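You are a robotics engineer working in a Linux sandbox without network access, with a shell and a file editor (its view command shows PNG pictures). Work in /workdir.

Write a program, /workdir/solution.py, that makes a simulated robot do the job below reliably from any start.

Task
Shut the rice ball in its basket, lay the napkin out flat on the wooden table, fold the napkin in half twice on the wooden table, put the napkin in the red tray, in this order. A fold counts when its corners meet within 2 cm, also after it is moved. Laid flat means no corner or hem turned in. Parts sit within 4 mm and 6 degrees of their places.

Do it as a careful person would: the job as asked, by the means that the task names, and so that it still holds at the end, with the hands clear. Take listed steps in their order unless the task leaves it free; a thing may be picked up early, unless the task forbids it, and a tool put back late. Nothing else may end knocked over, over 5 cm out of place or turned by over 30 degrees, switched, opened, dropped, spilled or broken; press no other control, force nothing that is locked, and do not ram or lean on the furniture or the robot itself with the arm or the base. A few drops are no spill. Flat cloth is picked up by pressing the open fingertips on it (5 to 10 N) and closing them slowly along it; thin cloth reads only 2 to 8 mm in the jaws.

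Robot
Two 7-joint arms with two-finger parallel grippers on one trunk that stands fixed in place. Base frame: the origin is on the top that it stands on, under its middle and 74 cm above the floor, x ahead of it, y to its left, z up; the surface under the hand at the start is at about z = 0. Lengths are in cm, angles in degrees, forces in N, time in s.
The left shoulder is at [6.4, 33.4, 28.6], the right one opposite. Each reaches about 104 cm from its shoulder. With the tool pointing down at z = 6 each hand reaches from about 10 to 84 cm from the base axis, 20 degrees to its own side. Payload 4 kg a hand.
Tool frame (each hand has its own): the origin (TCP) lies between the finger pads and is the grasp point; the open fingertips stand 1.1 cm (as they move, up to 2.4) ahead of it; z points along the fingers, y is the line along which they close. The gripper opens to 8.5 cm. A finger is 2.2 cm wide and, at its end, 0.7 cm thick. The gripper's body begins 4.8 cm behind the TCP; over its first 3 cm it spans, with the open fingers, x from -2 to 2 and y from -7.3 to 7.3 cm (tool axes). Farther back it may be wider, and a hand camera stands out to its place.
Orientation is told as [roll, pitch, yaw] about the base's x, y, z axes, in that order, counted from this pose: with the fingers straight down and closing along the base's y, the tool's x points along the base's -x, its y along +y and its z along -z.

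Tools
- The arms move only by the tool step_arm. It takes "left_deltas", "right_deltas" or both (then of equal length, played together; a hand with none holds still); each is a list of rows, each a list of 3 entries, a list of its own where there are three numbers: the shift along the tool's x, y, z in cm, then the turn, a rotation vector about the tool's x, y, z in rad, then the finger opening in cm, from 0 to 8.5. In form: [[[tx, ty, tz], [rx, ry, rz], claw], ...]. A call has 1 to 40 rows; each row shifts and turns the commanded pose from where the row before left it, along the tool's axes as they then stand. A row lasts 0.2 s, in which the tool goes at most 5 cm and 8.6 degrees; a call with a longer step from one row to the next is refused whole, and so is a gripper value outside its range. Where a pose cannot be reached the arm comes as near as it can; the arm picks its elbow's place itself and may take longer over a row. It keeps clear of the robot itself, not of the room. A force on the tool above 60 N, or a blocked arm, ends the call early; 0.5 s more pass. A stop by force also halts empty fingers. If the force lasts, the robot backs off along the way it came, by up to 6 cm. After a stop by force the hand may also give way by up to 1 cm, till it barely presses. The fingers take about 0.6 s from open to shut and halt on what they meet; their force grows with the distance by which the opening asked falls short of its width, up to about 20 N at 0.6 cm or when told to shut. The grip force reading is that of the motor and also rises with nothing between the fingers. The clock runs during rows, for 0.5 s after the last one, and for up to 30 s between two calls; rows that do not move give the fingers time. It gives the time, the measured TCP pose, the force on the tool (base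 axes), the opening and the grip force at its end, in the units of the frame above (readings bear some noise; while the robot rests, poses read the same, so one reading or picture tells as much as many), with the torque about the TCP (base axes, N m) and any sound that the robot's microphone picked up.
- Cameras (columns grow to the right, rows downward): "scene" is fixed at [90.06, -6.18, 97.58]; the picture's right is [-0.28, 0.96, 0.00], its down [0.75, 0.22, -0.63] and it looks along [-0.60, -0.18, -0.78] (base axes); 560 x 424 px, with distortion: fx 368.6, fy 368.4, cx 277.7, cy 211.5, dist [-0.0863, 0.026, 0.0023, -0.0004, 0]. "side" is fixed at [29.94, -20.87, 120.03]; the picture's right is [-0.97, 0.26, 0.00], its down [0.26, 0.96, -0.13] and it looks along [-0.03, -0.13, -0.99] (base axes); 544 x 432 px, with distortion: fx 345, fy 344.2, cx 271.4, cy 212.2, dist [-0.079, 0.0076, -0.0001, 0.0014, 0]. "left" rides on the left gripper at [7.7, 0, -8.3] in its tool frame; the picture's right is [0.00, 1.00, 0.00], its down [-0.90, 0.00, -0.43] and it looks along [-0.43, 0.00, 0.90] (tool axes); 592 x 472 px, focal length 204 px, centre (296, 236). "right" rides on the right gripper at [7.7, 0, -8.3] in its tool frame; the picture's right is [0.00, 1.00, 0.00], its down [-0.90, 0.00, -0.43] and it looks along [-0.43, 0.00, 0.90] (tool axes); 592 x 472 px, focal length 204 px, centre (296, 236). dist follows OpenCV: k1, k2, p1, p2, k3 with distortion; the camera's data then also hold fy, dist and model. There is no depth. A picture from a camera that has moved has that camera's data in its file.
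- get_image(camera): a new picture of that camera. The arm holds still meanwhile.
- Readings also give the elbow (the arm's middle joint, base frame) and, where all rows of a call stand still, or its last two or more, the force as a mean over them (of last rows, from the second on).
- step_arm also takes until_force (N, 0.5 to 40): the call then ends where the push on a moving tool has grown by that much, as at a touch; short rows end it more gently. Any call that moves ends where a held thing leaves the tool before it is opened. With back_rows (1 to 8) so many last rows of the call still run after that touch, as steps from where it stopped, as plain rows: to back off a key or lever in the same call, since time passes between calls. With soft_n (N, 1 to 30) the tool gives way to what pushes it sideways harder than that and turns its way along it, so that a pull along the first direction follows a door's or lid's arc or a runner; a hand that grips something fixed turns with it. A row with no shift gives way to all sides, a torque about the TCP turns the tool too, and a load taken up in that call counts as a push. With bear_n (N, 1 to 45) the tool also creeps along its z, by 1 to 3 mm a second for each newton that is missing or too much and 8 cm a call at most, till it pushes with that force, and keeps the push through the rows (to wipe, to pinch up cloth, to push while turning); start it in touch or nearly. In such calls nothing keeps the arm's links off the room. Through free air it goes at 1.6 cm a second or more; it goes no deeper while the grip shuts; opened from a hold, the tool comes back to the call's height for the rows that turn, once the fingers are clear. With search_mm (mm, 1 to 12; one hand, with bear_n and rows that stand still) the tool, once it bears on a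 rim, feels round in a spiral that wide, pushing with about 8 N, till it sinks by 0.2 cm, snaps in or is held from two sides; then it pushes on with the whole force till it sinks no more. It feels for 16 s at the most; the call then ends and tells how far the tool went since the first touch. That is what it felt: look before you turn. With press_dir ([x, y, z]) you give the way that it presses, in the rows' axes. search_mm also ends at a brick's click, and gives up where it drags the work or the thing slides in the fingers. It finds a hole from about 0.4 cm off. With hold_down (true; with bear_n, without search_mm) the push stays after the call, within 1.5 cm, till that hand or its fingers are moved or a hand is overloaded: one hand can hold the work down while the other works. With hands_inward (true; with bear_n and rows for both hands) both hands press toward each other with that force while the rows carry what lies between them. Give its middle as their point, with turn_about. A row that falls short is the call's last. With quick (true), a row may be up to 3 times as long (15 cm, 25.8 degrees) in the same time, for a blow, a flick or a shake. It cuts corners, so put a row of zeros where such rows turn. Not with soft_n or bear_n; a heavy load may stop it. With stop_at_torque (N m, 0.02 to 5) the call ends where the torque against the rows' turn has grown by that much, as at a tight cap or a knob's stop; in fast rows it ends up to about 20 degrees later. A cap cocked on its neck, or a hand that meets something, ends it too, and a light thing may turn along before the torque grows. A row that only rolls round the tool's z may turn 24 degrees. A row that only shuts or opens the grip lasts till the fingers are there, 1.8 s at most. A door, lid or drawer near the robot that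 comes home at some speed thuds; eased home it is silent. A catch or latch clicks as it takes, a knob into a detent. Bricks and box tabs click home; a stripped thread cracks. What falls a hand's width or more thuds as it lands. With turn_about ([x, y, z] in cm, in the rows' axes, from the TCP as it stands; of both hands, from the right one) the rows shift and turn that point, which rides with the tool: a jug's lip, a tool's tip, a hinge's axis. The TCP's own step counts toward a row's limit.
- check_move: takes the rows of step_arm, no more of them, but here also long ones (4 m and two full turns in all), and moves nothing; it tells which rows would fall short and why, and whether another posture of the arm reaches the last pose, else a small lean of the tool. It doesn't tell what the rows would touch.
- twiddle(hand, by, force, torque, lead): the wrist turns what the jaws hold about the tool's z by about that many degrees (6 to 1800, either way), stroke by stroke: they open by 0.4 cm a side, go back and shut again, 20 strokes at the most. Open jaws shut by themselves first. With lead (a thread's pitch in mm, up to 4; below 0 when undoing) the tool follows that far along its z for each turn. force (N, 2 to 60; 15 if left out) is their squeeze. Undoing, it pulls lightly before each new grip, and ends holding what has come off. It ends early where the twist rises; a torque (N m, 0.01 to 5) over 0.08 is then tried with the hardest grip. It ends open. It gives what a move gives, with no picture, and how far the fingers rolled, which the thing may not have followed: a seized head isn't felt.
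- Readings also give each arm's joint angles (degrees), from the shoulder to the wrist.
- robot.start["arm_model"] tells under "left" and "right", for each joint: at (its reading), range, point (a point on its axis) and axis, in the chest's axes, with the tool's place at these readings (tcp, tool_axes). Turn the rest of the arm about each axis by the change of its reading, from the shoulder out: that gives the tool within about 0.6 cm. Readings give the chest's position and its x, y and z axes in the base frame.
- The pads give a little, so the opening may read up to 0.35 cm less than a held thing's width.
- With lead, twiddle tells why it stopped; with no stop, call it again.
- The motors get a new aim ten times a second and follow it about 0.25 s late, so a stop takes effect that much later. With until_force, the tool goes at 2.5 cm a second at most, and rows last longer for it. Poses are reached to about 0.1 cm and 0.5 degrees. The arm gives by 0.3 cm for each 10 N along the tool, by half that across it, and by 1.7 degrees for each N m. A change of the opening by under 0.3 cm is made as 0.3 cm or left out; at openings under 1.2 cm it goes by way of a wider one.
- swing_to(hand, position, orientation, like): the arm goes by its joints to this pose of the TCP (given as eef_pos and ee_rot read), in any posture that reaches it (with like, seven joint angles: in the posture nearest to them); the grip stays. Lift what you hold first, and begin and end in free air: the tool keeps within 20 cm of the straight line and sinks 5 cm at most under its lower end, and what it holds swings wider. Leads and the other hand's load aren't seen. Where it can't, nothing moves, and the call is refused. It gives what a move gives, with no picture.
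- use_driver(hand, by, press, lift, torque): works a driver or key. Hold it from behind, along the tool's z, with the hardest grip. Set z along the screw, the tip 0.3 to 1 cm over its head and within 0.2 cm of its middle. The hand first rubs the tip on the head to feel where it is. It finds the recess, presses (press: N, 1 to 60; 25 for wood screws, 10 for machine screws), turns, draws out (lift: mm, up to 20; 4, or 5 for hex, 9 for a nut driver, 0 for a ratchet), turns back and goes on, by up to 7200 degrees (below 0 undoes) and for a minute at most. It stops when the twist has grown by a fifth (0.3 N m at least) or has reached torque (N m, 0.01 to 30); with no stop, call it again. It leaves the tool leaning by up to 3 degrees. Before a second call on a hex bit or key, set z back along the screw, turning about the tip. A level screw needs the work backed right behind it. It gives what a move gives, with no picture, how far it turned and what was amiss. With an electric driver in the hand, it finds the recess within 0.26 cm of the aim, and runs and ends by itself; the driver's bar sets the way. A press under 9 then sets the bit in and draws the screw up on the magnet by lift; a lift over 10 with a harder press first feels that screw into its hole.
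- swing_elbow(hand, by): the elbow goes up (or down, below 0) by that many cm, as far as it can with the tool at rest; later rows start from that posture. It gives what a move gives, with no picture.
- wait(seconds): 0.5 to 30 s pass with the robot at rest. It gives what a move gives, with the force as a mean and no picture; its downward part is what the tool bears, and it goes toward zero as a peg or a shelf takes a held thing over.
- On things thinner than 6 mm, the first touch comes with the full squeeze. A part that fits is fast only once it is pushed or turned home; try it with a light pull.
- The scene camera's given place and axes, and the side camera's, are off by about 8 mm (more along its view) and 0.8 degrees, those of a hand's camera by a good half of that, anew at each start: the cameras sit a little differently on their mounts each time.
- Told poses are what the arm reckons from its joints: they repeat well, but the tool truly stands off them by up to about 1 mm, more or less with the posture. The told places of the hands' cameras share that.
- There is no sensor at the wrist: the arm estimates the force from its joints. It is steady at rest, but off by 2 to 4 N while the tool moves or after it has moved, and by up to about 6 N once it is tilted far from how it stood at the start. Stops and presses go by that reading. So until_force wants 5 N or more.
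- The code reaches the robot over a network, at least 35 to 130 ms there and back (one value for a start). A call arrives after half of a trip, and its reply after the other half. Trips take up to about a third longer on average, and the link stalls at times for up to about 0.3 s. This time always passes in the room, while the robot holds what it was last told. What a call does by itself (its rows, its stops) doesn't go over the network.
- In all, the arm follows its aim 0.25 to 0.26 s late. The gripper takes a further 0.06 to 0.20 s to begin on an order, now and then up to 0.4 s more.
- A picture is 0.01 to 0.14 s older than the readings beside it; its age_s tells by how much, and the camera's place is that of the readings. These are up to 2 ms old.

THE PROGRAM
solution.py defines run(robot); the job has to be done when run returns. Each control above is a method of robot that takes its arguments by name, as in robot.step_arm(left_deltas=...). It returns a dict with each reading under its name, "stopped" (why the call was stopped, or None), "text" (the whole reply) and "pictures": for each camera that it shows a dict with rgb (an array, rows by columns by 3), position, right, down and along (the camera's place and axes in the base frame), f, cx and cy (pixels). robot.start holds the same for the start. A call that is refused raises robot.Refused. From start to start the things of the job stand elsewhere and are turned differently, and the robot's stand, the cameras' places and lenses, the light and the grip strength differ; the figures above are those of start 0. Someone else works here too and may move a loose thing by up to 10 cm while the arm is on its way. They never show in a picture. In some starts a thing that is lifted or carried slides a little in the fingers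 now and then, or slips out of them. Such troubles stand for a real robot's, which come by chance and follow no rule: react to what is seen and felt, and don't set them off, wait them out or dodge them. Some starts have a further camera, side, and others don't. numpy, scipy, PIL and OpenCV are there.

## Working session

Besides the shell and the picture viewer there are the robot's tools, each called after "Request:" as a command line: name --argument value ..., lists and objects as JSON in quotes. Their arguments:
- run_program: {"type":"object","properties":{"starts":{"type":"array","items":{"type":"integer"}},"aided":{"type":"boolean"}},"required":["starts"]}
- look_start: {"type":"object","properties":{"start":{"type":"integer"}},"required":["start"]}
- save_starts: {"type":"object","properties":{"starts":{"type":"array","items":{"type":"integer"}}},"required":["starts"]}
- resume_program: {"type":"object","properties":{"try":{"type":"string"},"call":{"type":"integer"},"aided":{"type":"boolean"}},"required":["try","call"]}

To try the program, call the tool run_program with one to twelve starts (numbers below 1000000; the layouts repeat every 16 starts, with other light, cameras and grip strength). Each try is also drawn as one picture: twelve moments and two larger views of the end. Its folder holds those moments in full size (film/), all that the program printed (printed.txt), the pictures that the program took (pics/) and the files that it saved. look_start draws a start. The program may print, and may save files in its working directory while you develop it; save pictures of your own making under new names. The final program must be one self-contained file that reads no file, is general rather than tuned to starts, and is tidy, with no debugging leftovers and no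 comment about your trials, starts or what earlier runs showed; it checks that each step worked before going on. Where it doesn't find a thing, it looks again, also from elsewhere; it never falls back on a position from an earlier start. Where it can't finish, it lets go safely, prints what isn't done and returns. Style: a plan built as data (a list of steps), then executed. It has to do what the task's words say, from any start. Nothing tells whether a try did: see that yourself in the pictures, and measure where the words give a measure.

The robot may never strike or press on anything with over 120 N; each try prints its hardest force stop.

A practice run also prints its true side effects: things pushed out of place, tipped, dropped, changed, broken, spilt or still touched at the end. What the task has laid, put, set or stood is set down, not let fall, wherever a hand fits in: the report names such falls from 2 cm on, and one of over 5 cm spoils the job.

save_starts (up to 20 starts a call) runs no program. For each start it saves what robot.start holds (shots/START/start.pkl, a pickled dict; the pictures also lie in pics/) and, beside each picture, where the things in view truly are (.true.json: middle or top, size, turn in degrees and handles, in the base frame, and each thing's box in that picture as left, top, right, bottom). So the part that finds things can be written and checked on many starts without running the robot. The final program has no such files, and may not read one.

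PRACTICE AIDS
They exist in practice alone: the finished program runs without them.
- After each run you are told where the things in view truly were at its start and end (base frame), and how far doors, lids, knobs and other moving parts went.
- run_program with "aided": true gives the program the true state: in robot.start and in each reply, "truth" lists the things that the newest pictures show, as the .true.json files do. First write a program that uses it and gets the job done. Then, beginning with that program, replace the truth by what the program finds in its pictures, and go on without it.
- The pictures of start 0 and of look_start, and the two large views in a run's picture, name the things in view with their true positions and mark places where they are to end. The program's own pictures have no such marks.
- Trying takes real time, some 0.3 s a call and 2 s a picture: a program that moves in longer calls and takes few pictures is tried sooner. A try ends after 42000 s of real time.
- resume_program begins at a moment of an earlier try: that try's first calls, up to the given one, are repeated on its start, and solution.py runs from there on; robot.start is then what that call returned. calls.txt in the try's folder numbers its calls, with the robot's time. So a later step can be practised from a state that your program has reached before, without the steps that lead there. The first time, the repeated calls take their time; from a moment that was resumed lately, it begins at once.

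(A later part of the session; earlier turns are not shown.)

```bash
cd /workdir; grep -hE "ST |step_" runs/083*/log.txt runs/084*/log.txt| cut -c1-220; cat runs/076_start198/log.txt | cut -c1-200 | tail -22; cat src/32_things_view.py; sed -n 1,75p src/65_basket.py
```

```text
#2 t=430.4 step_ L [17.5,5.9,19.7] [-61,-81,-55] g0.32/37 F[0,-1,2] el[41,26,51] j7=16 R [17.4,-9.6,19.7] [62,-81,57] g0.32/37 F[-1,-2,0] el[40,-38,52] j7=3 
   ST hung 1.1/1.0 (-0.2 -0.4|19.8) (-0.1 -0.2|20.7) (0.1 0.2|20.6) (0.1 0.6|19.9) o0.06 t21.4
#6 t=435.5 step_ L [27.6,6.6,9.6] [-70,-52,-16] g0.28/36 F[-2,0,1] el[46,29,40] j7=0 R [27.5,-9.5,9.5] [70,-51,20] g0.32/37 F[-2,0,0] el[44,-42,44] j7=-8 
   ST half 1.0/0.8 (-0.2 -0.4|9.5) (0.2 -0.2|10.2) (0.2 0.1|10.3) (-0.3 0.4|9.8) o0.20 t10.3
#9 t=438.5 step_ L [35.1,6.0,4.0] [-44,-12,-10] g0.28/37 F[-1,-1,0] el[35,17,55] j7=-74 R [34.9,-8.5,4.1] [44,-12,14] g0.32/37 F[-3,1,0] el[36,-27,57] j7=-71 
   ST down 1.1/0.9 (-0.5 -0.2|3.4) (0.5 -0.2|3.8) (0.4 0.1|4.1) (-0.4 0.3|4.1) o0.24 t4.8
#12 t=439.8 step_ L [35.0,6.0,4.3] [-44,-12,-10] g1.52/0 F[0,-1,2] el[34,17,56] j7=-75 R [34.8,-8.4,4.3] [44,-12,14] g1.52/0 F[-2,0,0] el[36,-28,57] j7=-70 
   ST open 1.1/1.1 (-0.1 0.1|3.3) (0.5 -0.3|3.9) (0.1 -0.1|4.4) (-0.5 0.1|4.2) o0.25 t4.7
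#13 t=442.3 step_ L [36.2,11.2,7.7] [-45,-7,-10] g1.48/0 F[-1,0,1] el[34,22,58] j7=-86 R [36.4,-13.6,7.7] [45,-7,14] g1.52/0 F[-2,1,-1] el[34,-31,60] j7=-90 
   ST free 1.1/0.9 (-0.2 -0.1|0.5) (0.5 -0.2|0.7) (0.2 0.2|1.0) (-0.4 0.1|1.2) o0.26 t1.9
#2 t=594.8 step_ L [17.8,6.1,20.1] [-62,-82,-55] g0.28/40 F[3,-7,2] el[40,26,52] j7=13 R [17.7,-9.4,20.2] [66,-82,52] g0.36/9 F[4,7,-2] el[40,-39,52] j7=4 
   ST hung 1.0/0.9 (0.2 0.4|20.1) (-0.3 -0.4|20.4) (-0.1 -0.2|20.7) (0.1 0.2|20.1) o0.06 t21.4
#6 t=600.2 step_ L [27.9,6.5,9.4] [-70,-51,-18] g0.28/40 F[2,-2,1] el[46,29,41] j7=-4 R [28.0,-9.7,9.6] [70,-52,18] g0.32/8 F[0,1,-2] el[44,-42,44] j7=-7 
   ST half 1.1/1.1 (-0.1 0.6|9.4) (0.1 -0.5|9.6) (0.2 -0.2|9.9) (-0.1 0.2|9.5) o0.17 t10.3
#9 t=603.3 step_ L [35.4,5.7,4.1] [-44,-12,-12] g0.28/40 F[1,-1,1] el[35,17,55] j7=-75 R [35.2,-8.7,4.0] [44,-12,12] g0.32/8 F[-1,0,-1] el[37,-28,57] j7=-70 
   ST down 1.3/1.2 (-0.5 0.7|4.3) (0.1 -0.3|3.7) (0.3 -0.1|4.0) (-0.1 0.2|4.0) o0.25 t4.5
#12 t=604.8 step_ L [35.3,5.6,4.4] [-44,-12,-12] g1.48/0 F[1,-1,0] el[34,17,56] j7=-76 R [35.2,-8.8,4.3] [44,-12,12] g1.52/0 F[0,0,-1] el[36,-28,57] j7=-71 
   ST open 1.5/1.3 (-0.4 0.6|4.3) (0.2 -0.6|3.6) (0.4 -0.2|3.9) (-0.1 0.2|4.1) o0.25 t4.9
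#13 t=607.5 step_ L [36.7,10.9,7.7] [-45,-7,-11] g1.48/0 F[2,0,0] el[34,22,58] j7=-88 R [36.5,-14.0,7.7] [46,-7,12] g1.52/0 F[2,0,-1] el[34,-31,60] j7=-88 
   ST free 1.6/1.6 (-0.1 0.8|0.8) (-0.0 -0.8|0.8) (0.4 -0.4|0.6) (0.0 0.4|0.8) o0.26 t2.0
#9 t=16.4 swing L [33.0,18.0,37.1] [0,5,-180] g8.53/0 F[0,0,0] el[4,35,71] j7=-32 
#10 t=17.2 step_ L [33.1,18.0,37.0] [0,5,-180] g8.53/0 F[0,1,0] el[4,35,71] j7=-32 
#11 pic left
   TABLE [-0.2,0.2]
STEP look_about True t=17 call 11
#12 t=19.5 step_ R [36.0,-34.8,35.1] [0,5,90] g8.53/0 F[0,1,0] el[5,-33,71] j7=-91 
#13 pic right
#14 t=22.9 step_ R [46.6,-49.6,18.6] [0,0,90] g8.53/0 F[1,0,1] el[21,-42,67] j7=-72 
#15 pic right
   SEEN basket [1.0,1.2]
#16 t=25.5 step_ R [36.1,-34.7,35.0] [0,5,90] g8.53/0 F[-1,1,0] el[5,-33,71] j7=-92 
#17 pic right
#18 t=29.0 step_ R [43.0,-63.9,35.0] [0,5,90] g8.53/0 F[-1,2,0] el[18,-43,68] j7=-53 
#19 pic right
#20 t=32.0 step_ R [18.1,-71.8,35.0] [0,5,90] g8.53/0 F[0,1,0] el[9,-40,70] j7=-17 
#21 pic right
#22 t=39.6 swing R [36.1,-1.8,35.0] [0,5,90] g8.53/0 F[0,0,-1] el[16,-23,68] j7=-139 
#23 t=40.4 step_ R [36.1,-1.8,35.2] [0,5,90] g8.53/0 F[0,1,-1] el[16,-23,68] j7=-139 
#24 pic right
FAILED the rice ball is not to be seen
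#25 t=44.1 step_ L [37.0,26.9,24.0] [0,0,180] g8.53/0 F[0,0,0] el[10,32,70] j7=-8 R [37.1,-36.1,24.0] [0,0,90] g8.53/0 F[1,3,0] el[10,-33,71] j7=-82 
END t=44 real 43.67


# ---------------------------------------------------------------- seeing the table and what stands on it

BALL_RADIUS, BALL_MIDDLE = 2.65, 2.2
BASKET_RIM, BASKET_FLOOR = 8.0, 3.4
LID_RADIUS, LID_TOP, KNOB_RADIUS, KNOB_TOP = 4.7, 3.8, 1.1, 6.0
LID_SEAT = 4.6           # height of the lid's lower edge when it sits on the basket
BOARD = 1.0              # thickness of the board that things may stand on
TRAY, TRAY_RIM, TRAY_FLOOR = 25.0, 2.0, 0.4
TABLE_LENGTH = 139.0


class Tray(namedtuple("Tray", "middle turn")):
    """Where the tray stands and how it is turned."""

    def covers(self, places, margin=0.0):
        sides = np.array([toward(self.turn), toward(self.turn + 90.0)])
        return abs((places - self.middle) @ sides.T).max(-1) < TRAY / 2 + margin

    def rim_pose(self, z):
        """The pose that has the middle of its right-hand rim between the jaws."""
        return pose(self.middle - toward(self.turn + 90.0) * (TRAY / 2 - 0.2), z, self.turn + 180.0)


class Table(namedtuple("Table", "front left")):
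    """The x of the table's front edge and the y of its left end."""

    @property
    def right(self):
        return self.left - TABLE_LENGTH

    def holds(self, places, margin=0.0):
        x, y = places[..., 0], places[..., 1]
        return (x < self.front + margin) & (y < self.left + margin) & (y > self.right - margin)

    def wood(self, picture):
        """Warmth, redness and light of the bare top in a picture."""
        view = TopView(picture, picture["position"], 30.0, 0.0, 0.5)
        top = view.seen & self.holds(view.grid) & (view.warmth > 0.2) & (view.redness < 0.5)
        if not top.any():
            raise Failed("the table is not in view")
        return [np.median(layer[top]) for layer in (view.warmth, view.redness, view.light)]


def find_table(picture):
    """The table's edges, seen from above its front left part: the floor is darker than the wood, the wall paler."""
    view = TopView(picture, picture["position"], 50.0, 0.0, 0.25)
    ahead, across = np.moveaxis(view.grid - picture["position"][:2], -1, 0)
    under = (abs(ahead + 3.0) < 12.0) & (abs(across) < 30.0) & (view.redness < 0.5)
    warmth, light = np.percentile(view.warmth[under], 60), np.median(view.light[under])
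    midway = abs(across + 4.0) < 20.0
    wood = view.seen & np.where(midway, view.light > 0.72 * light, (view.warmth > warmth - 0.2) & (view.light > 0.55 * light))
    top = filled_part(view.morph(view.morph(wood, cv2.MORPH_OPEN, 0.5), cv2.MORPH_CLOSE, 1.0), under)
    fronts = np.where(top, view.grid[..., 0], -1e3).max(0)[midway[0]]
    ends = np.where(top, view.grid[..., 1], -1e3).max(1)[abs(ahead[:, 0] + 2.0) < 9.0]
    edges = np.array([np.median(fronts), np.median(ends)])
    steady = min(np.mean(abs(fronts - edges[0]) < 1.0), np.mean(abs(ends - edges[1]) < 1.0)) > 0.5
    return Table(*(edges - (0.15, 0.6))) if steady and abs(edges - picture["position"][:2]).max() < 42.0 else None


def front_edge(picture, table, ys):
    """The x of the table's front edge, from a picture that shows it bare at these y."""
    xs = table.front + np.arange(-1.5, 1.5, 0.05)
    points = np.stack([*np.meshgrid(xs, ys), np.zeros((len(ys), len(xs)))], -1)
    colours = np.log(sample(picture["rgb"].astype(np.float32), project(picture, points)) + 20.0)
    change = np.linalg.norm(gaussian_filter1d(np.median(colours, axis=0), 3.0, axis=0, order=1), axis=1)
    return float(xs[change.argmax()])


def find_tray(picture, table, centre, half):
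    view = TopView(picture, centre, half, TRAY_RIM, 0.15)
    red = view.seen & table.holds(view.grid, 6.0) & (view.redness > table.wood(picture)[1] + 0.4)
    red = filled_part(view.morph(red, cv2.MORPH_CLOSE, 0.6), red)
    if red.sum() < 100:
        return None
    middle, sides, turn = cv2.minAreaRect(view.outline(red).astype(np.float32))
    return Tray(np.array(middle), wrap(turn, 90.0)) if np.abs(np.subtract(sides, TRAY)).max() < 2.0 else None


def find_ball(picture, table, centre, half, foot=BOARD / 2):
    """A round, pale, bright patch with nothing blue in it."""
    view = TopView(picture, centre, half, foot + BALL_MIDDLE + 0.6)
    warmth, _, light = table.wood(picture)
    pale = (abs(view.warmth - warmth + 0.38) < 0.24) & (view.light > 0.6 * light)
    fits = table.holds(view.grid, 2.0) & (view.mean(pale, -1.0, BALL_RADIUS - 0.6) > 0.8)
    return view.peak(view.roundness(BALL_RADIUS - 0.25, BALL_RADIUS + 0.25) * fits, 0.33)


def knob_contrast(view):
    """How much darker and redder each place is than the ring around it."""
    shade = view.redness - 0.5 * np.log(view.light)
    return view.mean(shade, -1.0, KNOB_RADIUS - 0.2) - view.mean(shade, KNOB_RADIUS + 0.7, KNOB_RADIUS + 1.7)


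def find_lid(picture, table, centre, half, foot=BOARD / 2):
    """The place of the knob: a small dark round in the middle of a large one."""
    knobs = TopView(picture, centre, half, foot + KNOB_TOP - 0.3)
    discs = TopView(picture, centre, half, foot + LID_TOP)
    disc = cv2.dilate(discs.roundness(LID_RADIUS - 0.25, LID_RADIUS + 0.25), np.ones((13, 13)))
    warm = knobs.mean(knobs.warmth, -1.0, 3.0) > table.wood(picture)[0] - 0.25
    fits = table.holds(knobs.grid, 1.0) & warm & (disc > 0.25) & (knob_contrast(knobs) > 0.15)
    return knobs.peak(knobs.roundness(KNOB_RADIUS - 0.2, KNOB_RADIUS + 0.2) * fits, 0.4)


def find_basket(picture, table, centre, half):
    """A wicker-coloured ring with no knob in its middle."""
    view = TopView(picture, centre, half, BASKET_RIM)
    knob = cv2.dilate(knob_contrast(TopView(picture, centre, half, KNOB_TOP)) *
                      (view.mean(view.warmth, 2.6, 3.4) < view.mean(view.warmth, -1.0, 2.0) + 0.1), np.ones((15, 15)))
    warm = view.mean(view.warmth, 3.3, 3.9) > table.wood(picture)[0] - 0.05
    return view.peak(view.roundness(3.5, 4.1) * (table.holds(view.grid, 1.0) & warm & (knob < 0.15)), 0.3)


def board_under(picture, table, place, radius):
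    """The share of a circle round a thing that runs over the board, and the heading toward that share."""
    view = TopView(picture, place, radius + 8.0, BOARD)
    warmth, _, light = table.wood(picture)
    board = view.morph((abs(view.warmth - warmth + 0.45) < 0.2) & (view.light > 0.6 * light), cv2.MORPH_OPEN, 0.4)
    ring = np.array([toward(a) for a in range(0, 360, 5)])
    on_board = view.at(board, place + ring * radius) > 0.5
    return float(on_board.mean()), heading(ring[on_board].sum(0))


# ---------------------------------------------------------------- the rice ball, the basket and its lid

BALL_GRIP = 4.6          # height of the TCP over the foot of a ball that it holds
KNOB_GRIP = 6.6          # and over the lower edge of the lid
SEEN_FROM = {"rice ball": 24.0, "lid": 26.0, "basket": 27.0}


def find_thing(name, picture, table, centre, half):
    if name == "basket":
        return find_basket(picture, table, centre, half)
    if name == "rice ball":
        return find_ball(picture, table, centre, half)
    for foot in (BOARD / 2, LID_SEAT, BASKET_RIM):
        place = find_lid(picture, table, centre, half, foot)
        if place is not None:
            return place
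    return None


def locate(job, name):
    """Where a thing stands, and a picture from straight above it; it is sought all over if need be."""
    for lookout in [None] + job.lookouts():
        if lookout is not None:
            picture = job.picture_over("right", lookout, 44.0)
            seen = {thing: find_thing(thing, picture, job.table, lookout, 28.0) for thing in SEEN_FROM}
            job.places.update({thing: place for thing, place in seen.items() if place is not None})
        place = job.places.pop(name, None)
        for _ in range(3):
            if place is None:
                break
            picture = job.picture_over("right", place, SEEN_FROM[name], lean=0.0)
            guess, place = place, find_thing(name, picture, job.table, place, 13.0)
            log('   SEEN', name, None if place is None else (place - truth_of(name)) * 10)  #DEV
            if place is not None and dist(place, guess) < 1.5:
                job.places[name] = place
                return place, picture
    raise Failed("the %s is not to be seen" % name)


def grip_yaw(job, name, wanted):
    """A heading for taking a thing: the open jaws clear of the others, and as wanted if it can be."""
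    arm, now, place = job.rig.arms["right"], job.rig.pose("right").yaw, job.places[name]
    others = [p for thing, p in job.places.items() if dist(p, place) > 5.0]

    def worth(yaw):
        jaws = place + np.outer(np.linspace(-7.3, 7.3, 9), toward(yaw + 90.0))
        room = min([0.0] + [np.linalg.norm(jaws - other, axis=1).min() - 7.0 for other in others])
        wrist = min([30.0] + [arm.wrist_room(pose(p, 5.0, yaw)) for p in (place, job.places.get("basket", place))])
        askew = 0.0 if wanted is None else abs(wrap(yaw - wanted, 180.0))
        return 50.0 * room + 10.0 * wrist - askew - 0.05 * abs(yaw - now)

    return max(np.arange(-90.0, 400.0, 5.0), key=worth)


def reach_for(job, name, grip, opening):
    """Lowers the open jaws round a thing, if it is still there; tells whether they got there without a touch."""
    rig = job.rig
    rig.travel("right", grip.at_height(15.0), gap=opening)
    seen = find_thing(name, rig.picture("right"), job.table, grip.p[:2], 6.0)
    if seen is None or dist(seen, grip.p[:2]) > 1.3:
        return None
    rig.go("right", grip, speed=2.5, until_force=7.0)
    return not rig.state["stopped"]


def squeeze_ball(rig):
    """Closes the jaws in the smallest steps that they make, till they just hold the soft ball."""
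    for gap in 2 * BALL_RADIUS + np.arange(0.57, -0.8, -0.31):
        rig.fingers(["right"], [gap, gap])
        rig.wait(0.5)
        log('   SQ', float(gap), rig.gap('right'), rig.state['right_grasp_force'])  #DEV
        if rig.state["right_grasp_force"] > 4.0:
            return True
```

```bash
cd /workdir && cat dev/off.py; sed -n 1,155p src/30_views.py; cat src/60_job.py
```

```text
"""offline helpers: exec the built solution; iterate logged views"""
import re,glob,json,os,sys
os.chdir('/workdir')
import subprocess
_src=''.join(open(f).read() for f in sorted(glob.glob('src/*.py')))
_src='\n'.join(l for l in _src.split('\n') if not l.rstrip().endswith('#DEV'))
exec(_src); exec(open('dev/draw.py').read())
def events(d):
    """yields (kind, line, last picture file, mounts)"""
    cal={'left':[],'right':[]}; pic=None
    for l in open(d+'/log.txt'):
        m=re.match(r'   CAL (\w+) (\[.*\])',l)
        if m: cal[m[1]].append(np.array(eval(m[2]))/10)
        m=re.match(r'#(\d+) pic (\w+)',l)
        if m: pic=(d+'/p%03d_%s.png'%(int(m[1]),m[2]),m[2])
        yield l,pic,cal
def picture_of(pic,cal):
    p,truth,st=load(pic[0]); h=pic[1]
    if h in cal:
        p=dict(remounted(p,np.mean(cal[h][-2:],0) if cal[h] else np.zeros(3)),gap=st[h+'_finger_gap'])
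    return p,truth,st
def cloth_of(p,truth,half=26.,z=.1,centre=None,tray=True,least=60.):
    tb=truth['wooden table']['top']; table=Table(tb[0]+39.85,tb[1]+69.5)
    view=TopView(p,truth['napkin']['centre'][:2] if centre is None else centre,half,z); al=table.holds(view.grid,-.1)
    for b in ((6.4,33.4),(6.4,-33.4)): al&=np.linalg.norm(view.grid-b,axis=-1)>7
    tr=Tray(np.array(truth['red tray']['centre'][:2]),truth['red tray']['yaw']).covers(view.grid,.7)
    return Cloth.find(view,al&~tr if tray else al,least,tr)


# ---------------------------------------------------------------- pictures

def camera_axes(picture):
    return np.array([picture["right"], picture["down"], picture["along"]], float)


def project(picture, points):
    """Pixels of points in the base frame."""
    q = (np.asarray(points, float) - picture["position"]) @ camera_axes(picture).T
    depth = np.maximum(q[..., 2], 1e-3)
    x, y = q[..., 0] / depth, q[..., 1] / depth
    if "dist" in picture:
        k1, k2, p1, p2, k3 = picture["dist"]
        r2 = np.minimum(x * x + y * y, 2.0)
        k = 1 + r2 * (k1 + r2 * (k2 + r2 * k3))
        x, y = (x * k + 2 * p1 * x * y + p2 * (r2 + 2 * x * x),
                y * k + p1 * (r2 + 2 * y * y) + 2 * p2 * x * y)
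    return np.stack([picture["f"] * x + picture["cx"],
                     picture.get("fy", picture["f"]) * y + picture["cy"]], -1)


def remounted(picture, shift):
    """The picture with its camera shifted in the camera's own axes."""
    return dict(picture, position=picture["position"] + shift @ camera_axes(picture))


def mount_error(picture, at, gap):
    """How far a hand camera truly stands off its told place, in its own axes.

    It is read from the dark shapes of the wide open fingertips in front of bare wood.
    """
    left, top = int(picture["cx"]) - 120, int(picture["cy"]) + 10
    light = cv2.resize(picture["rgb"][top:top + 70, left:left + 240].mean(-1), None, fx=4, fy=4,
                       interpolation=cv2.INTER_CUBIC)
    parts = cv2.connectedComponents((light < 0.7 * np.median(light[:, 320:640])).astype(np.uint8))[1]
    columns, rows = [], []
    for foot, inner in ((parts[-1, :300], np.max), (parts[-1, -300:], np.min)):
        if not foot.any():
            return None
        down, across = np.nonzero(parts == np.bincount(foot[foot > 0]).argmax())
        columns.append((inner(across) / 4 + left - picture["cx"]) / picture["f"])
        rows.append((down.min() / 4 + top - picture["cy"]) / picture["f"])
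    if not 0.55 < columns[1] - columns[0] < 0.85 or abs(rows[1] - rows[0]) > 0.015:
        return None
    far, near = (at.p + FINGERTIP_EDGES @ at.axes.T - picture["position"]) @ camera_axes(picture).T
    ahead = far[2] - gap / (columns[1] - columns[0])
    return np.array([far[0] - np.mean(columns) * (far[2] - ahead), near[1] - np.mean(rows) * (near[2] - ahead), ahead])


def behind_gripper(picture, pixels):
    """Whether the hand's own fingers or body cover these pixels of its camera."""
    out = abs(pixels[..., 0] - picture["cx"]) / picture["f"] - picture["gap"] / 24.6
    down = (pixels[..., 1] - picture["cy"]) / picture["f"] - 0.05 - 0.007 * picture["gap"]
    return (down > 0.35) | ((down > 0.0) & (out > -0.05 - 0.2 * down) & (out < 0.18 + 1.5 * down))


def sample(image, pixels):
    pixels = np.asarray(pixels, np.float32)
    flat = pixels.reshape(-1, pixels.shape[-2], 2) if pixels.ndim > 2 else pixels.reshape(1, -1, 2)
    values = cv2.remap(image, flat[..., 0], flat[..., 1], cv2.INTER_LINEAR, borderMode=cv2.BORDER_REPLICATE)
    return values.reshape(pixels.shape[:-1] + image.shape[2:])


class TopView:
    """A picture redrawn as seen from straight above, for what lies at one height."""

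    def __init__(self, picture, centre, half, z=0.1, step=0.1):
        self.picture, self.step = picture, step
        self.origin = np.asarray(centre, float)[:2] - half
        rows, columns = np.mgrid[0:int(2 * half / step), 0:int(2 * half / step)]
        self.grid = self.origin + np.stack([rows, columns], -1) * step
        pixels = project(picture, np.dstack([self.grid, np.full(rows.shape, z)])).astype(np.float32)
        height, width = picture["rgb"].shape[:2]
        self.seen = ((pixels > 0) & (pixels < [width - 1, height - 1])).all(-1) & ~behind_gripper(picture, pixels)
        self.rgb = cv2.remap(picture["rgb"], pixels[..., 0], pixels[..., 1], cv2.INTER_CUBIC,
                             borderMode=cv2.BORDER_REPLICATE)
        smooth = cv2.GaussianBlur(self.rgb.astype(np.float32), (0, 0), 1.0) + 6.0
        self.light = smooth.mean(-1)
        self.warmth = np.log(smooth[..., 0] / smooth[..., 2])
        self.redness = np.log(smooth[..., 0] / smooth[..., 1])

    def place(self, pixels):
        return self.origin + np.asarray(pixels, float)[..., ::-1] * self.step

    def pixels(self, places):
        return ((np.asarray(places, float)[..., :2] - self.origin) / self.step)[..., ::-1]

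    def at(self, image, places):
        return sample(image.astype(np.float32), self.pixels(places))

    def morph(self, mask, operation, radius):
        disc = cv2.getStructuringElement(cv2.MORPH_ELLIPSE, (2 * max(1, round(radius / self.step)) + 1,) * 2)
        return cv2.morphologyEx(mask.astype(np.uint8), operation, disc) > 0

    def distance_from(self, mask):
        return cv2.distanceTransform((~mask).astype(np.uint8), cv2.DIST_L2, 5) * self.step

    def band(self, inner, outer):
        """A kernel that averages over a ring, and the angle of each of its cells."""
        reach = int(outer / self.step) + 1
        x, y = np.mgrid[-reach:reach + 1, -reach:reach + 1] * self.step
        weight = np.clip(np.minimum(np.hypot(x, y) - inner, outer - np.hypot(x, y)) / self.step + 0.5, 0, 1)
        return weight / weight.sum(), np.arctan2(y, x)

    def mean(self, image, inner, outer):
        return cv2.filter2D(image.astype(np.float32), -1, self.band(inner, outer)[0])

    def roundness(self, inner, outer):
        """From -1 to 1, how well the edges in a ring around each place run along that ring."""
        slopes = np.array([np.gradient(layer, self.step) for layer in (np.log(self.light), self.warmth)])
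        xx, yy, xy = ((slopes[:, i] * slopes[:, k]).sum(0) for i, k in ((0, 0), (1, 1), (0, 1)))
        weight, angle = self.band(inner, outer)
        power = (xx + yy + 0.05) / np.maximum(self.seen, 1e-6)
        return (cv2.filter2D((xx - yy) / power, -1, weight * np.cos(2 * angle))
                + cv2.filter2D(2 * xy / power, -1, weight * np.sin(2 * angle)))

    def peak(self, score, least):
        """The middle of the highest hill of the score, if it is that high."""
        if score.max() < least:
            return None
        top = self.grid.reshape(-1, 2)[score.argmax()]
        weight = np.maximum(score - 0.8 * score.max(), 0) * (np.linalg.norm(self.grid - top, axis=-1) < 0.8)
        return (self.grid * weight[..., None]).sum((0, 1)) / weight.sum()

    def outline(self, mask):
        """The border of the mask's largest part, anticlockwise, a point every millimetre."""
        contours = cv2.findContours(mask.astype(np.uint8), cv2.RETR_EXTERNAL, cv2.CHAIN_APPROX_NONE)[0]
        points = self.place(max(contours, key=cv2.contourArea)[:, 0])
        if cross(points, np.roll(points, -1, 0)).sum() < 0:
            points = points[::-1]
        points = gaussian_filter1d(points, 1.5, axis=0, mode="wrap")
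        points = np.vstack([points, points[:1]])
        run = np.r_[0.0, np.cumsum(np.linalg.norm(np.diff(points, axis=0), axis=1))]
        marks = np.arange(0.0, run[-1], 0.1)
        return np.c_[np.interp(marks, run, points[:, 0]), np.interp(marks, run, points[:, 1])]


def filled_part(mask, weights):
    """The connected part of the mask that holds most of the weights, holes filled."""
    count, labels = cv2.connectedComponents(mask.astype(np.uint8))
    part = np.zeros(mask.shape, np.uint8)
    if count > 1:
        best = 1 + np.argmax(np.bincount(labels.ravel(), weights.ravel(), count)[1:])
        contours = cv2.findContours((labels == best).astype(np.uint8), cv2.RETR_EXTERNAL, cv2.CHAIN_APPROX_NONE)[0]
        cv2.drawContours(part, contours, -1, 1, -1)
    return part > 0


def fit_line(points):
    """A point on the line through the points, and its direction from first to last."""
    middle = points.mean(0)
    way = np.linalg.svd(points - middle, full_matrices=False)[2][0]
    return middle, way if way @ (points[-1] - points[0]) > 0 else -way


# ---------------------------------------------------------------- looking about

class Job:
    """The robot, and what it has found out about the things on the table."""

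    def __init__(self, robot):
        self.rig = Rig(robot)
        self.table = self.tray = self.tray_home = self.cloth = self.lengths = self.phase = None
        self.places = {}
        self.layings, self.spare_turns = 0, 4

    def picture_over(self, hand, xy, height, yaw=None, lean=5.0):
        self.rig.travel(hand, self.rig.look_pose(hand, xy, height, yaw, lean))
        return self.rig.picture(hand)

    def rest_pose(self, hand):
        """A place at the hand's own side, out of the other's way and view."""
        xy = (37.0, 27.0 if hand == "left" else -36.0)
        return pose(xy, 24.0, self.rig.free_yaw(hand, xy))

    def rest(self, hand):
        if dist(self.rig.pose(hand).p, self.rest_pose(hand).p) > 2.0:
            self.rig.travel(hand, self.rest_pose(hand))

    def lookouts(self):
        """Spots from above which, taken together, the right hand's camera sees the table; the nearest first."""
        front, right = self.table.front, self.table.right
        spots = [(front - 13.0, right + 26.0), (front - 38.0, right + 18.0), (front - 20.0, right + 55.0),
                 (front - 20.0, right + 88.0)]
        return sorted(np.array(spots), key=lambda spot: dist(spot, self.rig.pose("right").p[:2]))

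    def cloth_in(self, picture, centre, half, z=0.1, beside_tray=True, least=60.0):
        view = TopView(picture, centre, half, z)
        allowed = self.table.holds(view.grid, -0.1)
        for arm in self.rig.arms.values():
            allowed &= np.linalg.norm(view.grid - arm.base, axis=-1) > 7.0
        tray = self.tray.covers(view.grid, 0.7)
        cloth = Cloth.find(view, allowed & ~tray if beside_tray else allowed, least, tray)
        show(cloth)  #DEV
        return cloth

    def view_cloth(self, centre, height, half, z=0.1, hand="right", yaw=None, **options):
        """Looks down on the napkin with one hand's camera, the other hand being out of the way."""
        rig = self.rig
        above = rig.look_pose(hand, centre, height, rig.free_yaw(hand, centre, 90) if yaw is None else yaw)
        rig.travel_all({OTHER[hand]: self.rest_pose(OTHER[hand]), hand: above})
        self.cloth = self.cloth_in(rig.picture(hand), centre, half, z, **options)
        if self.cloth:
            self.places["napkin"] = self.cloth.middle
        return self.cloth

    def cloth_below(self, hand, z=0.1):
        """The part of the napkin around the place that the hand hovers over."""
        return self.cloth_in(self.rig.picture(hand), self.rig.pose(hand).tips, 11.0, z, least=12.0)

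    def has_room(self, spot):
        """Whether the open jaws can be pressed on the table there."""
        return bool(self.table.holds(spot, -0.3) and spot[1] > self.table.right + 9.0 and not self.tray.covers(spot, 4.0)
                    and all(dist(spot, arm.base) > 13.0 for arm in self.rig.arms.values())
                    and dist(spot, self.places.get("basket", (np.inf, 0.0))) > 12.0)

    @property
    def tray_place(self):
        """Where the tray stands while the napkin is worked on: in front of the left arm."""
        return np.array([self.table.front - 19.0, min(27.5, self.table.left - TRAY / 2 - 2.0)])

    @property
    def work_place(self):
        """The middle of the clear part of the table, where the napkin is laid out."""
        return np.array([self.table.front - 20.5, self.tray_place[1] - 34.5])


def calibrate(rig, hand):
    """Finds how the hand's camera sits on its mount, from two pictures that agree."""
    found, spot = [], rig.arms[hand].base + (26.0, -8.0)
    for shift, z in ((0.0, 13.0), (3.0, 15.0), (0.0, 18.0), (6.0, 17.0), (3.0, 22.0)):
        rig.travel(hand, pose(spot + (shift, 0.0), z, 90.0), gap=8.5)
        error = mount_error(rig.picture(hand), rig.pose(hand), rig.gap(hand))
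        log('   CAL', hand, None if error is None else np.round(error * 10))  #DEV
        if error is not None:
            agreeing = [e for e in found if dist(e, error) < 0.15]
            if agreeing:
                rig.mounts[hand] += (agreeing[0] + error) / 2
                return
            found.append(error)
    if found:
        rig.mounts[hand] += np.median(found, axis=0)


def look_about(job):
    """Calibrates both hand cameras and finds the table's edges and the tray."""
    for hand in HANDS:
        calibrate(job.rig, hand)
    for spot, height in (((40.0, 18.0), 46.0), ((44.0, 20.0), 38.0), ((40.0, 8.0), 50.0), ((46.0, 14.0), 42.0)):
        picture = job.picture_over("left", spot, height, 180.0)
        job.table = job.table or find_table(picture)
        job.tray = job.table and find_tray(picture, job.table, spot, 40.0)
        log('   TABLE', job.table and np.array(job.table) - TRUTH.get('wooden table', {}).get('top', [0, 0])[:2] - [39.85, 69.5])  #DEV
        if job.tray:
            return True
    return False


# ---------------------------------------------------------------- the tray

def look_at_tray(job):
    last = job.tray.middle
    for shift, height in (((2.0, -6.0), 38.0), ((4.0, -10.0), 46.0), ((4.0, -20.0), 46.0), ((10.0, -2.0), 46.0)):
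        spot = np.maximum(np.minimum(last + shift, (50.0, job.table.left - 20.0)), (36.0, -12.0))
        tray = find_tray(job.picture_over("left", spot, height, 180.0), job.table, last, 32.0)
        log('   TRAY', tray and tray.middle, tray and tray.turn, TRUTH.get('red tray', {}).get('centre'), TRUTH.get('red tray', {}).get('yaw'))  #DEV
        if tray:
            job.tray = tray
            return tray
    raise Failed("the tray is not to be seen")


def slide_tray(job, goal, within):
    """Takes the tray by its rim and slides it along the table, till it is seen to stand at the goal."""
    rig = job.rig
    if rig.pose("right").p[1] > -34.0:
        job.rest("right")
    for attempt in range(5):
        tray = look_at_tray(job)
        turn = wrap(goal.turn - tray.turn, 90.0)
        if dist(tray.middle, goal.middle) < within and abs(turn) < 4.0:
            return True
        if attempt < 4 and rig.travel("left", tray.rim_pose(6.5), gap=3.2, over=10.0):
            if rig.go("left", tray.rim_pose(3.4), speed=2.5, until_force=12.0):
                rig.fingers(["left"], [0.0, 0.0])
                if rig.gap("left") > 0.15:
                    job.tray_home = job.tray_home or tray
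                    halfway = (min(tray.middle[0], goal.middle[0]), (tray.middle[1] + goal.middle[1]) / 2)
                    way = Tray(np.array(halfway), tray.turn + turn / 2), Tray(goal.middle, tray.turn + turn)
                    rig.go("left", *[at.rim_pose(3.4) for at in way], speed=3.0)
                    job.tray = goal
                rig.fingers(["left"], [2.5])
            rig.rise(["left"])
    return False


def make_room(job):
    return slide_tray(job, Tray(job.tray_place, 0.0), 1.5)


def return_tray(job):
    return job.tray_home is None or slide_tray(job, job.tray_home, 1.5)
```

View /workdir/runs/076_start198/p019_right.png

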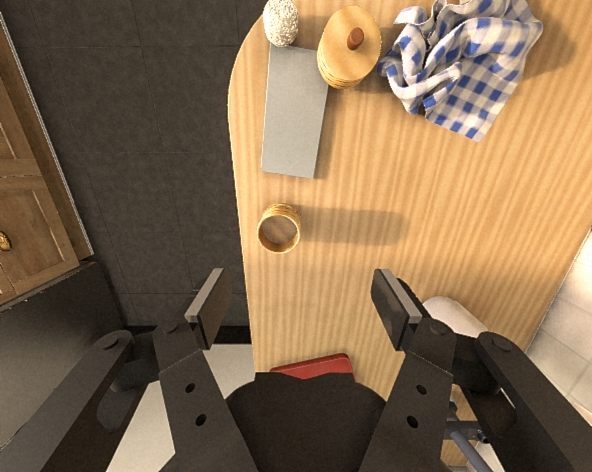

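```bash
cd /workdir && sed -n 76,183p src/65_basket.py; cat src/70_flatten.py
```

```text
    return False


def set_down(rig, hand):
    """Lowers what the hand holds till it stands on something, and lets go."""
    rig.go(hand, rig.pose(hand).at_height(SHUT_TIP + 1.0), speed=2.5, until_force=6.0)
    rig.fingers([hand], [min(8.5, rig.gap(hand) + 0.6)] * 2)
    rig.rise([hand], 12.0)


def ball_in_basket(job):
    basket, picture = locate(job, "basket")
    ball = find_ball(picture, job.table, basket, 7.0, BASKET_FLOOR)
    return ball is not None and dist(ball, basket) < 1.8


def put_ball_in_basket(job):
    rig = job.rig
    if "basket" not in job.places:
        locate(job, "basket")
    ball, picture = locate(job, "rice ball")
    share, board = board_under(picture, job.table, ball, BALL_RADIUS + 0.85)
    foot = BOARD * np.clip((share - 0.24) / 0.25, 0.0, 1.0)
    grip = pose(ball, foot + BALL_GRIP, grip_yaw(job, "rice ball", board if 0.15 < share < 0.6 else None))
    log('   BALL share', share, 'foot', float(foot), TRUTH.get('sticky rice ball', {}).get('centre'), TRUTH.get('sticky rice ball', {}).get('tilt'))  #DEV
    if not (reach_for(job, "rice ball", grip, 7.5) and squeeze_ball(rig)):
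        rig.go("right", grip.at_height(15.0), gap=7.5)
        return False
    log('   GRIP', rig.asked['right'], rig.gap('right'), rig.state['right_grasp_force'])  #DEV
    rig.go("right", grip.at_height(15.5), speed=3.0)
    for _ in range(3):
        if rig.state["right_grasp_force"] < 2.0:
            break
        over = pose(locate(job, "basket")[0], 15.5, rig.pose("right").yaw)
        rig.go("right", over, speed=3.0)
        if rig.state["right_grasp_force"] < 2.0:
            break
        # Any deeper, the rim would wedge the fingers together and crush the ball.
        lowest = BASKET_RIM + 2.0 + 0.5 * (rig.gap("right") - 5.2)
        rig.go("right", over.at_height(lowest), speed=0.5, until_force=5.0)
        log('   IN z', rig.pose('right').p[2], rig.state['stopped'], rig.state['right_grasp_force'])  #DEV
        if rig.pose("right").p[2] < lowest + 0.8:
            rig.fingers(["right"], [rig.gap("right") + 0.4] * 2)
            rig.go("right", over, speed=2.0)
            break
        rig.go("right", over, speed=3.0)
    else:
        rig.go("right", grip.at_height(15.5), speed=3.0)
        set_down(rig, "right")
    rig.fingers(["right"], [7.5])
    return ball_in_basket(job)


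def holds_lid(rig):
    return abs(rig.gap("right") - 2 * KNOB_RADIUS) < 0.4


def basket_is_shut(job):
    basket = job.places["basket"]
    picture = job.picture_over("right", basket, 29.0, lean=0.0)
    lid = find_lid(picture, job.table, basket, 8.0, LID_SEAT)
    log('   SHUT', None if lid is None else (lid - basket) * 10, TRUTH.get('woven lid', {}).get('centre'), TRUTH.get('woven lid', {}).get('tilt'))  #DEV
    return lid is not None and dist(lid, basket) < 1.2


def seat_lid(job):
    """Lowers the held lid onto the basket and feels it into place."""
    rig = job.rig
    over = pose(locate(job, "basket")[0], BASKET_RIM + KNOB_GRIP + 3.5, rig.pose("right").yaw)
    rig.go("right", over, over.shifted(z=-2.2), speed=3.0)
    if not holds_lid(rig):
        return False
    seated = LID_SEAT + KNOB_GRIP
    rig.go("right", over.at_height(seated - 1.8), speed=0.5, until_force=6.0)
    touched = bool(rig.state["stopped"])
    log('   SEAT', rig.pose('right').p[2], rig.state['stopped'])  #DEV
    if touched and holds_lid(rig) and rig.pose("right").p[2] > seated + 0.3:
        rig.fingers(["right"], [0.0] * 8, bear_n=8.0, search_mm=8)
        log('   SEAT search', rig.pose('right').p[2], rig.state['stopped'])  #DEV
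    if touched and rig.pose("right").p[2] < seated + 1.0:
        return True
    rig.go("right", over, speed=3.0)
    return False


def shut_basket(job):
    rig = job.rig
    lid, picture = locate(job, "lid")
    share, board = board_under(picture, job.table, lid, LID_RADIUS + 1.1)
    grip = pose(lid, KNOB_GRIP + 0.75 * BOARD * min(1.0, share / 0.12),
                grip_yaw(job, "lid", board + 90.0 if share > 0.03 else None))
    log('   LID share', share, TRUTH.get('woven lid', {}).get('centre'), TRUTH.get('woven lid', {}).get('tilt'))  #DEV
    clear = reach_for(job, "lid", grip, 5.0)
    if clear is None:
        return False
    if not clear:
        rig.go("right", rig.pose("right").shifted(z=0.4))
    rig.fingers(["right"], [0.0] * 3)
    seated = False
    if holds_lid(rig):
        rig.go("right", grip.at_height(BASKET_RIM + KNOB_GRIP + 3.5), speed=3.0)
        seated = any(holds_lid(rig) and seat_lid(job) for _ in range(3))
    if holds_lid(rig) and not seated:
        rig.go("right", grip.at_height(rig.pose("right").p[2]), speed=3.0)
        set_down(rig, "right")
    rig.fingers(["right"], [5.0] * 2)
    rig.rise(["right"], 7.0)
    return seated and basket_is_shut(job)


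# ---------------------------------------------------------------- laying the napkin out

CORNER_DEPTH = 1.3       # how far inside its tip a corner is taken
HEM_STEP = 9.0           # how far from a corner the crumpled napkin is taken by its hem

# For a napkin that hangs long, and short: how far the hand has gone and its height, and how far behind it the end then lies.
Trail = namedtuple("Trail", "path behind")
TRAILS = (Trail(((4.5, 35.0), (9.0, 31.0), (25.5, 26.0), (41.5, 14.0), (46.0, 13.0)), 26.0),
          Trail(((4.0, 21.0), (12.0, 15.0), (28.0, 4.0), (32.0, 3.0)), 21.0))


def find_napkin(job):
    """Looks at the napkin from straight above it; it is sought all over if need be."""
    for spot in [job.places["napkin"]] + job.lookouts() if "napkin" in job.places else job.lookouts():
        for _ in range(3):
            spot = np.clip(spot, (12.0, job.table.right + 12.0), (job.table.front - 10.0, 5.0))
            cloth = job.view_cloth(spot, 46.0 if spot[1] > -45.0 else 38.0, 26.0)
            if cloth is None:
                break
            if dist(cloth.middle, spot) < 7.0:
                return cloth
            spot = cloth.middle
        if cloth:
            return cloth
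    raise Failed("the napkin is not to be seen")


def take_corners(job, corners, way):
    """Squeezes each corner, given by its tip and the way into the cloth, between the fingertips.

    That draws in the hem, so each hand gives way toward the other as it closes. The hands
    are set so that they can go on to lay the cloth forward (way 1) or backward.
    """
    rig, aims = job.rig, {}
    for hand, (tip, inward) in corners.items():
        spot, yaw, side = tip + inward * CORNER_DEPTH, heading(inward), SIDE[hand]
        if not job.has_room(spot):
            return False
        path = [job.work_place + (ahead, side * NAPKIN / 2) for ahead in (-22.0, 22.0)]
        yaw = rig.pick_yaw(hand, spot, yaw, wrap(-side * (90.0 + 45.0 * way) - yaw), path)
        aims[hand] = rig.reachable(hand, spot, 0.0, yaw)
    for within in (1.5, 2.5):
        hover(rig, aims, CORNER.opening, 10.0)
        grips = dict(aims)
        for hand, (tip, _) in corners.items():
            cloth = job.cloth_below(hand)
            corner = cloth and cloth.corner_at(tip, within)
            log('   CORNER', hand, tip, corner and (corner.tip - tip) * 10)  #DEV
            if corner:
                grips[hand] = aims[hand].shifted(corner.tip - tip)
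            elif cloth is None or np.linalg.norm(cloth.outline - tip, axis=1).min() > 2.0:
                return False
        left, right = ((grips.get(h) or rig.pose(h)).tips[:2] for h in HANDS)
        give = unit(right - left) * 0.75 * (CORNER_DEPTH + FINGER_WIDTH / 2)
        if pinch(rig, grips, CORNER, {"left": give, "right": -give}):
            return True
        let_go(rig, grips)
    return False


def lay_curtain(job, way):
    """Lets the napkin hang from the hem between the hands and lays it down, forward (way 1) or backward.

    Backward, it is drawn up over the table's front edge, which combs out corners that are turned under.
    """
    pair = Pair(job.rig, left=-45.0 * way, right=45.0 * way)
    end = job.work_place + (way * (NAPKIN / 2 - 1.0), 0.0)
    run = NAPKIN + 4.5 if way > 0 else job.table.front + 5.0 - end[0]
    pair.hang(end - (way * run, 0.0), NAPKIN + 0.5, -90.0, min(pair.width, 28.0))
    pair.tighten(NAPKIN - 1.8)
    if way > 0:
        pair.lay(way, run)
    else:
        pair.follow(way, ((1.0, 28.0), (13.0, 25.0), (26.0, 16.0), (run - 1.5, 2.5), (run, 0.3)))


def corner_grip(cloth, point):
    """The tip and the way into the cloth at a corner of the outline, true or not."""
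    corner = cloth.corner_at(point)
    if corner:
        return corner.tip, unit(corner.u + corner.v)
    near = cloth.mask & (np.linalg.norm(cloth.view.grid - point, axis=-1) < 5.0)
    return point, unit(cloth.view.grid[near].mean(0) - point)


def lift_by_hem(job):
    """Takes the napkin by a hem, a little way from its best corner; gives whether that hem is blue, or None."""
    rig, cloth = job.rig, job.cloth
    line, choices = cloth.outline, []
    for corner in cloth.corners:
        at = np.linalg.norm(line - corner.tip, axis=1).argmin()
        for sense, hem, blue in ((1, corner.u, corner.blue[0]), (-1, corner.v, corner.blue[1])):
            middle, along = fit_line(line[(at + sense * (int(10 * HEM_STEP) + np.arange(-25, 25))) % len(line)])
            straight = (middle - corner.tip) @ hem - 2 * abs(cross(hem, middle - corner.tip)) + 5 * along @ hem
            inward = left_of(along) * sense
            spot = middle + inward * 1.8
            if job.has_room(spot):
                choices.append((60 * corner.match + straight, spot, inward, blue))
    if not choices:
        free = [spot for spot in cloth.view.grid[cloth.depth > 1.5][::20] if job.has_room(spot)]
        if not free:
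            raise Failed("the napkin lies where no hand can take it")
        choices = [(0.0, min(free, key=lambda spot: dist(spot, job.work_place)), toward(90.0), 0)]
    _, spot, inward, blue = max(choices, key=lambda choice: choice[0])
    grip = rig.reachable("right", spot, 0.0, rig.pick_yaw("right", spot, heading(inward)))
    log('   Q', spot, 'blue', blue)  #DEV
    hover(rig, {"right": grip}, DEEP.opening, 6.0)
    return blue if pinch(rig, {"right": grip}, DEEP) else None


def trail_napkin(job, trail):
    """Lets the napkin hang from the right hand and trails it over the table; gives where its end should lie."""
    rig, held = job.rig, job.rig.pose("right")
    job.rest("left")
    arm, start = rig.arms["right"], job.work_place + (-3.0, 15.0)
    arc = [arm.base + 28.0 * toward(bearing) for bearing in np.arange(arm.bearing(held.p), 10.0, 35.0)]
    places = arc or [held.p[:2]]
    yaws = np.linspace(held.yaw, 180.0, len(places) + 1)
    rig.go("right", held.shifted(z=17.0), *[pose(p, 50.0, yaw) for p, yaw in zip(places, yaws)],
           tip_pose(start, 43.0, 180.0), speed=4.5)
    rig.raise_elbow("right")
    nap('hang')  #DEV
    rig.go("right", *[tip_pose(start - (0.0, gone), height, 180.0) for gone, height in trail.path], speed=3.0)
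    job.places["napkin"] = start - (0.0, trail.path[-1][0] - trail.behind / 2)
    return start - (0.0, trail.path[-1][0] - trail.behind)


def untangle(job):
    """Opens a crumpled napkin.

    Hung from a hem near one corner, its lowest point is the opposite corner. Stretched
    between the two and laid down, it shows a third corner, next to the second one.
    """
    rig = job.rig
    blue = lift_by_hem(job)
    if blue is None:
        return
    for trail in TRAILS:
        end = trail_napkin(job, trail)
        if not holding(rig, ["right"]):
            return
        cloth = job.cloth_in(job.picture_over("left", end, 30.0, 90.0), end, 22.0)
        if cloth:
            break
    else:
        return
    held = rig.pose("right").tips[:2]
    far = max(cloth.outline, key=lambda point: dist(point, held))
    corner = next((c for c in cloth.corners if dist(c.tip, held) > dist(far, held) - 5.0), None)
    way = 1
    if corner and corner.blue[0] != corner.blue[1]:
        hem, other = (corner.u, corner.v) if corner.blue[0] != blue else (corner.v, corner.u)
        way = 1 if hem[0] < other[0] else -1
    log('   A', corner and corner.match, corner and corner.blue, 'way', way)  #DEV
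    if not take_corners(job, {"left": corner_grip(cloth, corner.tip if corner else far)}, -way):
        return
    pair, run = Pair(rig, left=0.0), 31.0
    pair.hang(job.work_place + (-way * run / 2, 0.0), 30.0, -90.0, min(pair.width, 36.0))
    pair.tighten(42.0)
    pair.lay(way, run, 1.5)
    let_go(rig, ["right"])
    job.places["napkin"] = job.work_place
    cloth = job.cloth_in(job.picture_over("right", job.work_place - (0.0, 7.0), 38.0), job.work_place, 26.0)
    if cloth is None or not holding(rig, ["left"]):
        return
    held = rig.pose("left").tips[:2]
    free = [c for c in cloth.corners if 22.0 < dist(c.tip, held) < 37.0 and min((held - c.tip) * (way, 1)) > 10.0]
    log('   D', [(round(c.match, 2), c.blue) for c in free])  #DEV
    if free and take_corners(job, {"right": corner_grip(cloth, free[0].tip)}, -way):
        lay_curtain(job, -way)


def best_hem(job):
    """The side of the outline whose ends look most like true corners, by the hand that is to take each end."""
    cloth, choices = job.cloth, []
    quad, weave = cloth.quad(), Weave(cloth)
    matches = [corner.match if corner else 0.2 for corner in map(cloth.corner_at, quad)]
    if weave.whole:
        matches = [min(max(match, 0.6), 1.2 - 0.6 * weave.shortfall(end)) for match, end in zip(matches, quad)]
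    for i in range(4):
        for left, right, combed in ((i, i - 1, False), (i - 1, i, True)):
            length = dist(quad[left], quad[right])
            lengthwise = abs(unit(quad[left] - quad[right])[0])
            free = all(job.has_room(quad[k] + unit(cloth.middle - quad[k]) * CORNER_DEPTH) for k in (left, right))
            if 22.0 < length < NAPKIN + 2.5 and quad[left][1] > quad[right][1] - 12.0 and free:
                worth = 2 * min(matches[left], matches[right]) + matches[left] + matches[right]
                choices.append((worth + 0.15 * min(length, NAPKIN - 0.5) - 0.2 * lengthwise + 0.5 * combed, left, right))
    log('   HEMS', np.array(matches) * 10, quad, choices and max(choices))  #DEV
    return dict(zip(HANDS, quad[list(max(choices)[1:])])) if choices else None


def lay_again(job, ends):
    """Takes the napkin by the ends of a hem and lays it down anew, so that the rest is brushed out."""
    way = 1 if cross(ends["right"] - ends["left"], job.cloth.middle - ends["left"]) < 0 else -1
    if take_corners(job, {hand: corner_grip(job.cloth, end) for hand, end in ends.items()}, way):
        job.places["napkin"] = job.work_place
        lay_curtain(job, way)


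def smooth(job):
    """Draws the open napkin a little way by its front or rear hem, which pulls out ridges and ripples."""
    way = -1 if job.cloth.middle[0] > job.work_place[0] - 1.0 else 1
    left, right = job.cloth.ends()[way > 0]
    ahead = left_of(unit(right - left)) * way
    spots = {"left": left + unit(right - left) * 5.0, "right": right + unit(left - right) * 5.0}
    stroke(job.rig, {hand: spot - 2.8 * ahead for hand, spot in spots.items()}, 3.0 * ahead)


def brush(job, tip, out):
    """Brushes a corner that is turned in back to its place at tip, with one fingertip of a leaning hand, and presses it."""
    rig, hand, opening = job.rig, "left" if tip[1] > job.work_place[1] else "right", 6.0
    if not job.has_room(tip - out):
        return
    job.rest(OTHER[hand])
    for lean in range(20, 37, 2):
        end = pose(tip - out, 0.0, rig.pick_yaw(hand, tip, heading(out) + 90.0), lean * out)
        ahead = end.axes[:, 1] * np.sign(end.axes[:2, 1] @ out)
        end = end._replace(p=end.p - end.axes[:, 2] * SHUT_TIP + ahead * (opening / 2 + FINGER_THICKNESS))
        if not rig.arms[hand].cramped(end):
            break
    grip = {hand: end.shifted(-5.5 * out, 0.3)}
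    if hover(rig, grip, opening):
        rig.fingers(grip, [opening] * 5, bear_n=4.0 + touch_down(rig, grip, opening)[hand])
        end = end.at_height(rig.pose(hand).p[2] + 0.35)
        rig.go(hand, end.shifted(-5.5 * out), end, speed=1.0)
        rig.go(hand, end.shifted(z=-0.8))
    log('   MARK brushed', hand, tip, lean, own(), rig.force(hand))  #DEV
    rig.rise([hand], 6.0)


def brush_corners(job):
    """Brushes out those corners of the open napkin that fall short."""
    weave = Weave(job.cloth)
    for end in job.cloth.quad() if weave.whole else ():
        tip = weave.on_table(weave.middle + np.sign(weave.on_cloth(end) - weave.middle) * NAPKIN / 2)
        if 0.8 < weave.shortfall(end) < 3.5:
            brush(job, tip, unit(tip - job.cloth.middle))


def lies_flat(job):
    cloth = job.cloth
    log('   FLAT? area %.3f' % (cloth.area / NAPKIN ** 2), 'marks', len(Weave(cloth).marks), 'spread', Weave(cloth).spread_out(), TRUTH.get('napkin', {}).get('lies_open'), 'off', cloth.middle - job.work_place)  #DEV
    return cloth.area > 0.96 * NAPKIN ** 2 and Weave(cloth).spread_out()


def tidy_up(job):
    """Lets go of the napkin and, if it lies open, smooths it; tells whether it then lies flat."""
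    drop_cloth(job.rig)
    find_napkin(job)
    lies_flat(job)  #DEV
    for least, tidy in ((0.9, smooth), (0.97, smooth), (0.97, brush_corners)):
        if job.cloth.area < least * NAPKIN ** 2 or dist(job.cloth.middle, job.work_place) > 7.0:
            break
        tidy(job)
        find_napkin(job)
        if lies_flat(job):
            job.phase = Weave(job.cloth).middle
            return True
    return False


def lay_out(job):
    """One more attempt at opening the napkin, by the way that fits how it lies."""
    if job.cloth is None:
        find_napkin(job)
    job.layings += 1
    half_open = job.cloth.area > (0.6 if job.layings % 3 else 0.8) * NAPKIN ** 2
    ends = best_hem(job) if half_open and dist(job.cloth.middle, job.work_place) < 14.0 else None
    if ends:
        lay_again(job, ends)
    else:
        untangle(job)
    return tidy_up(job)


def corner_near(job, mark):
    """In cloth coordinates, the top layer's corner near a mark; the flat napkin showed how its corners lie to the checks."""
    return mark + wrap(job.phase - mark, 2 * CHECK)


def corner_shows(job, tip, signs, outside=0.0):
    """Looks closely whether a corner of the top layer is turned in or, if it looks from outside, stands up."""
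    picture = job.picture_over("right", tip + outside * unit(signs), 22.0, 225.0)
    cloth = job.cloth_in(picture, tip, 12.0, 0.4, least=12.0)
    weave = cloth and Weave(cloth)
    return bool(weave and len(weave.marks) >= 4 and weave.corner_whole(corner_near(job, weave.on_cloth(tip)), signs))


def choose_top_corner(job):
    """The front right corner will end on top; while it stands up, the napkin is laid again, turned by a quarter."""
    while job.spare_turns:
        weave, (rear, front) = Weave(job.cloth), job.cloth.ends()
        if corner_shows(job, weave.on_table(weave.middle + (NAPKIN / 2, -NAPKIN / 2)), (1, -1), 8.0):
            break
        job.spare_turns -= 1
        lay_again(job, {"left": front[0], "right": rear[0]})
        if not tidy_up(job):
            return False
    return True
```

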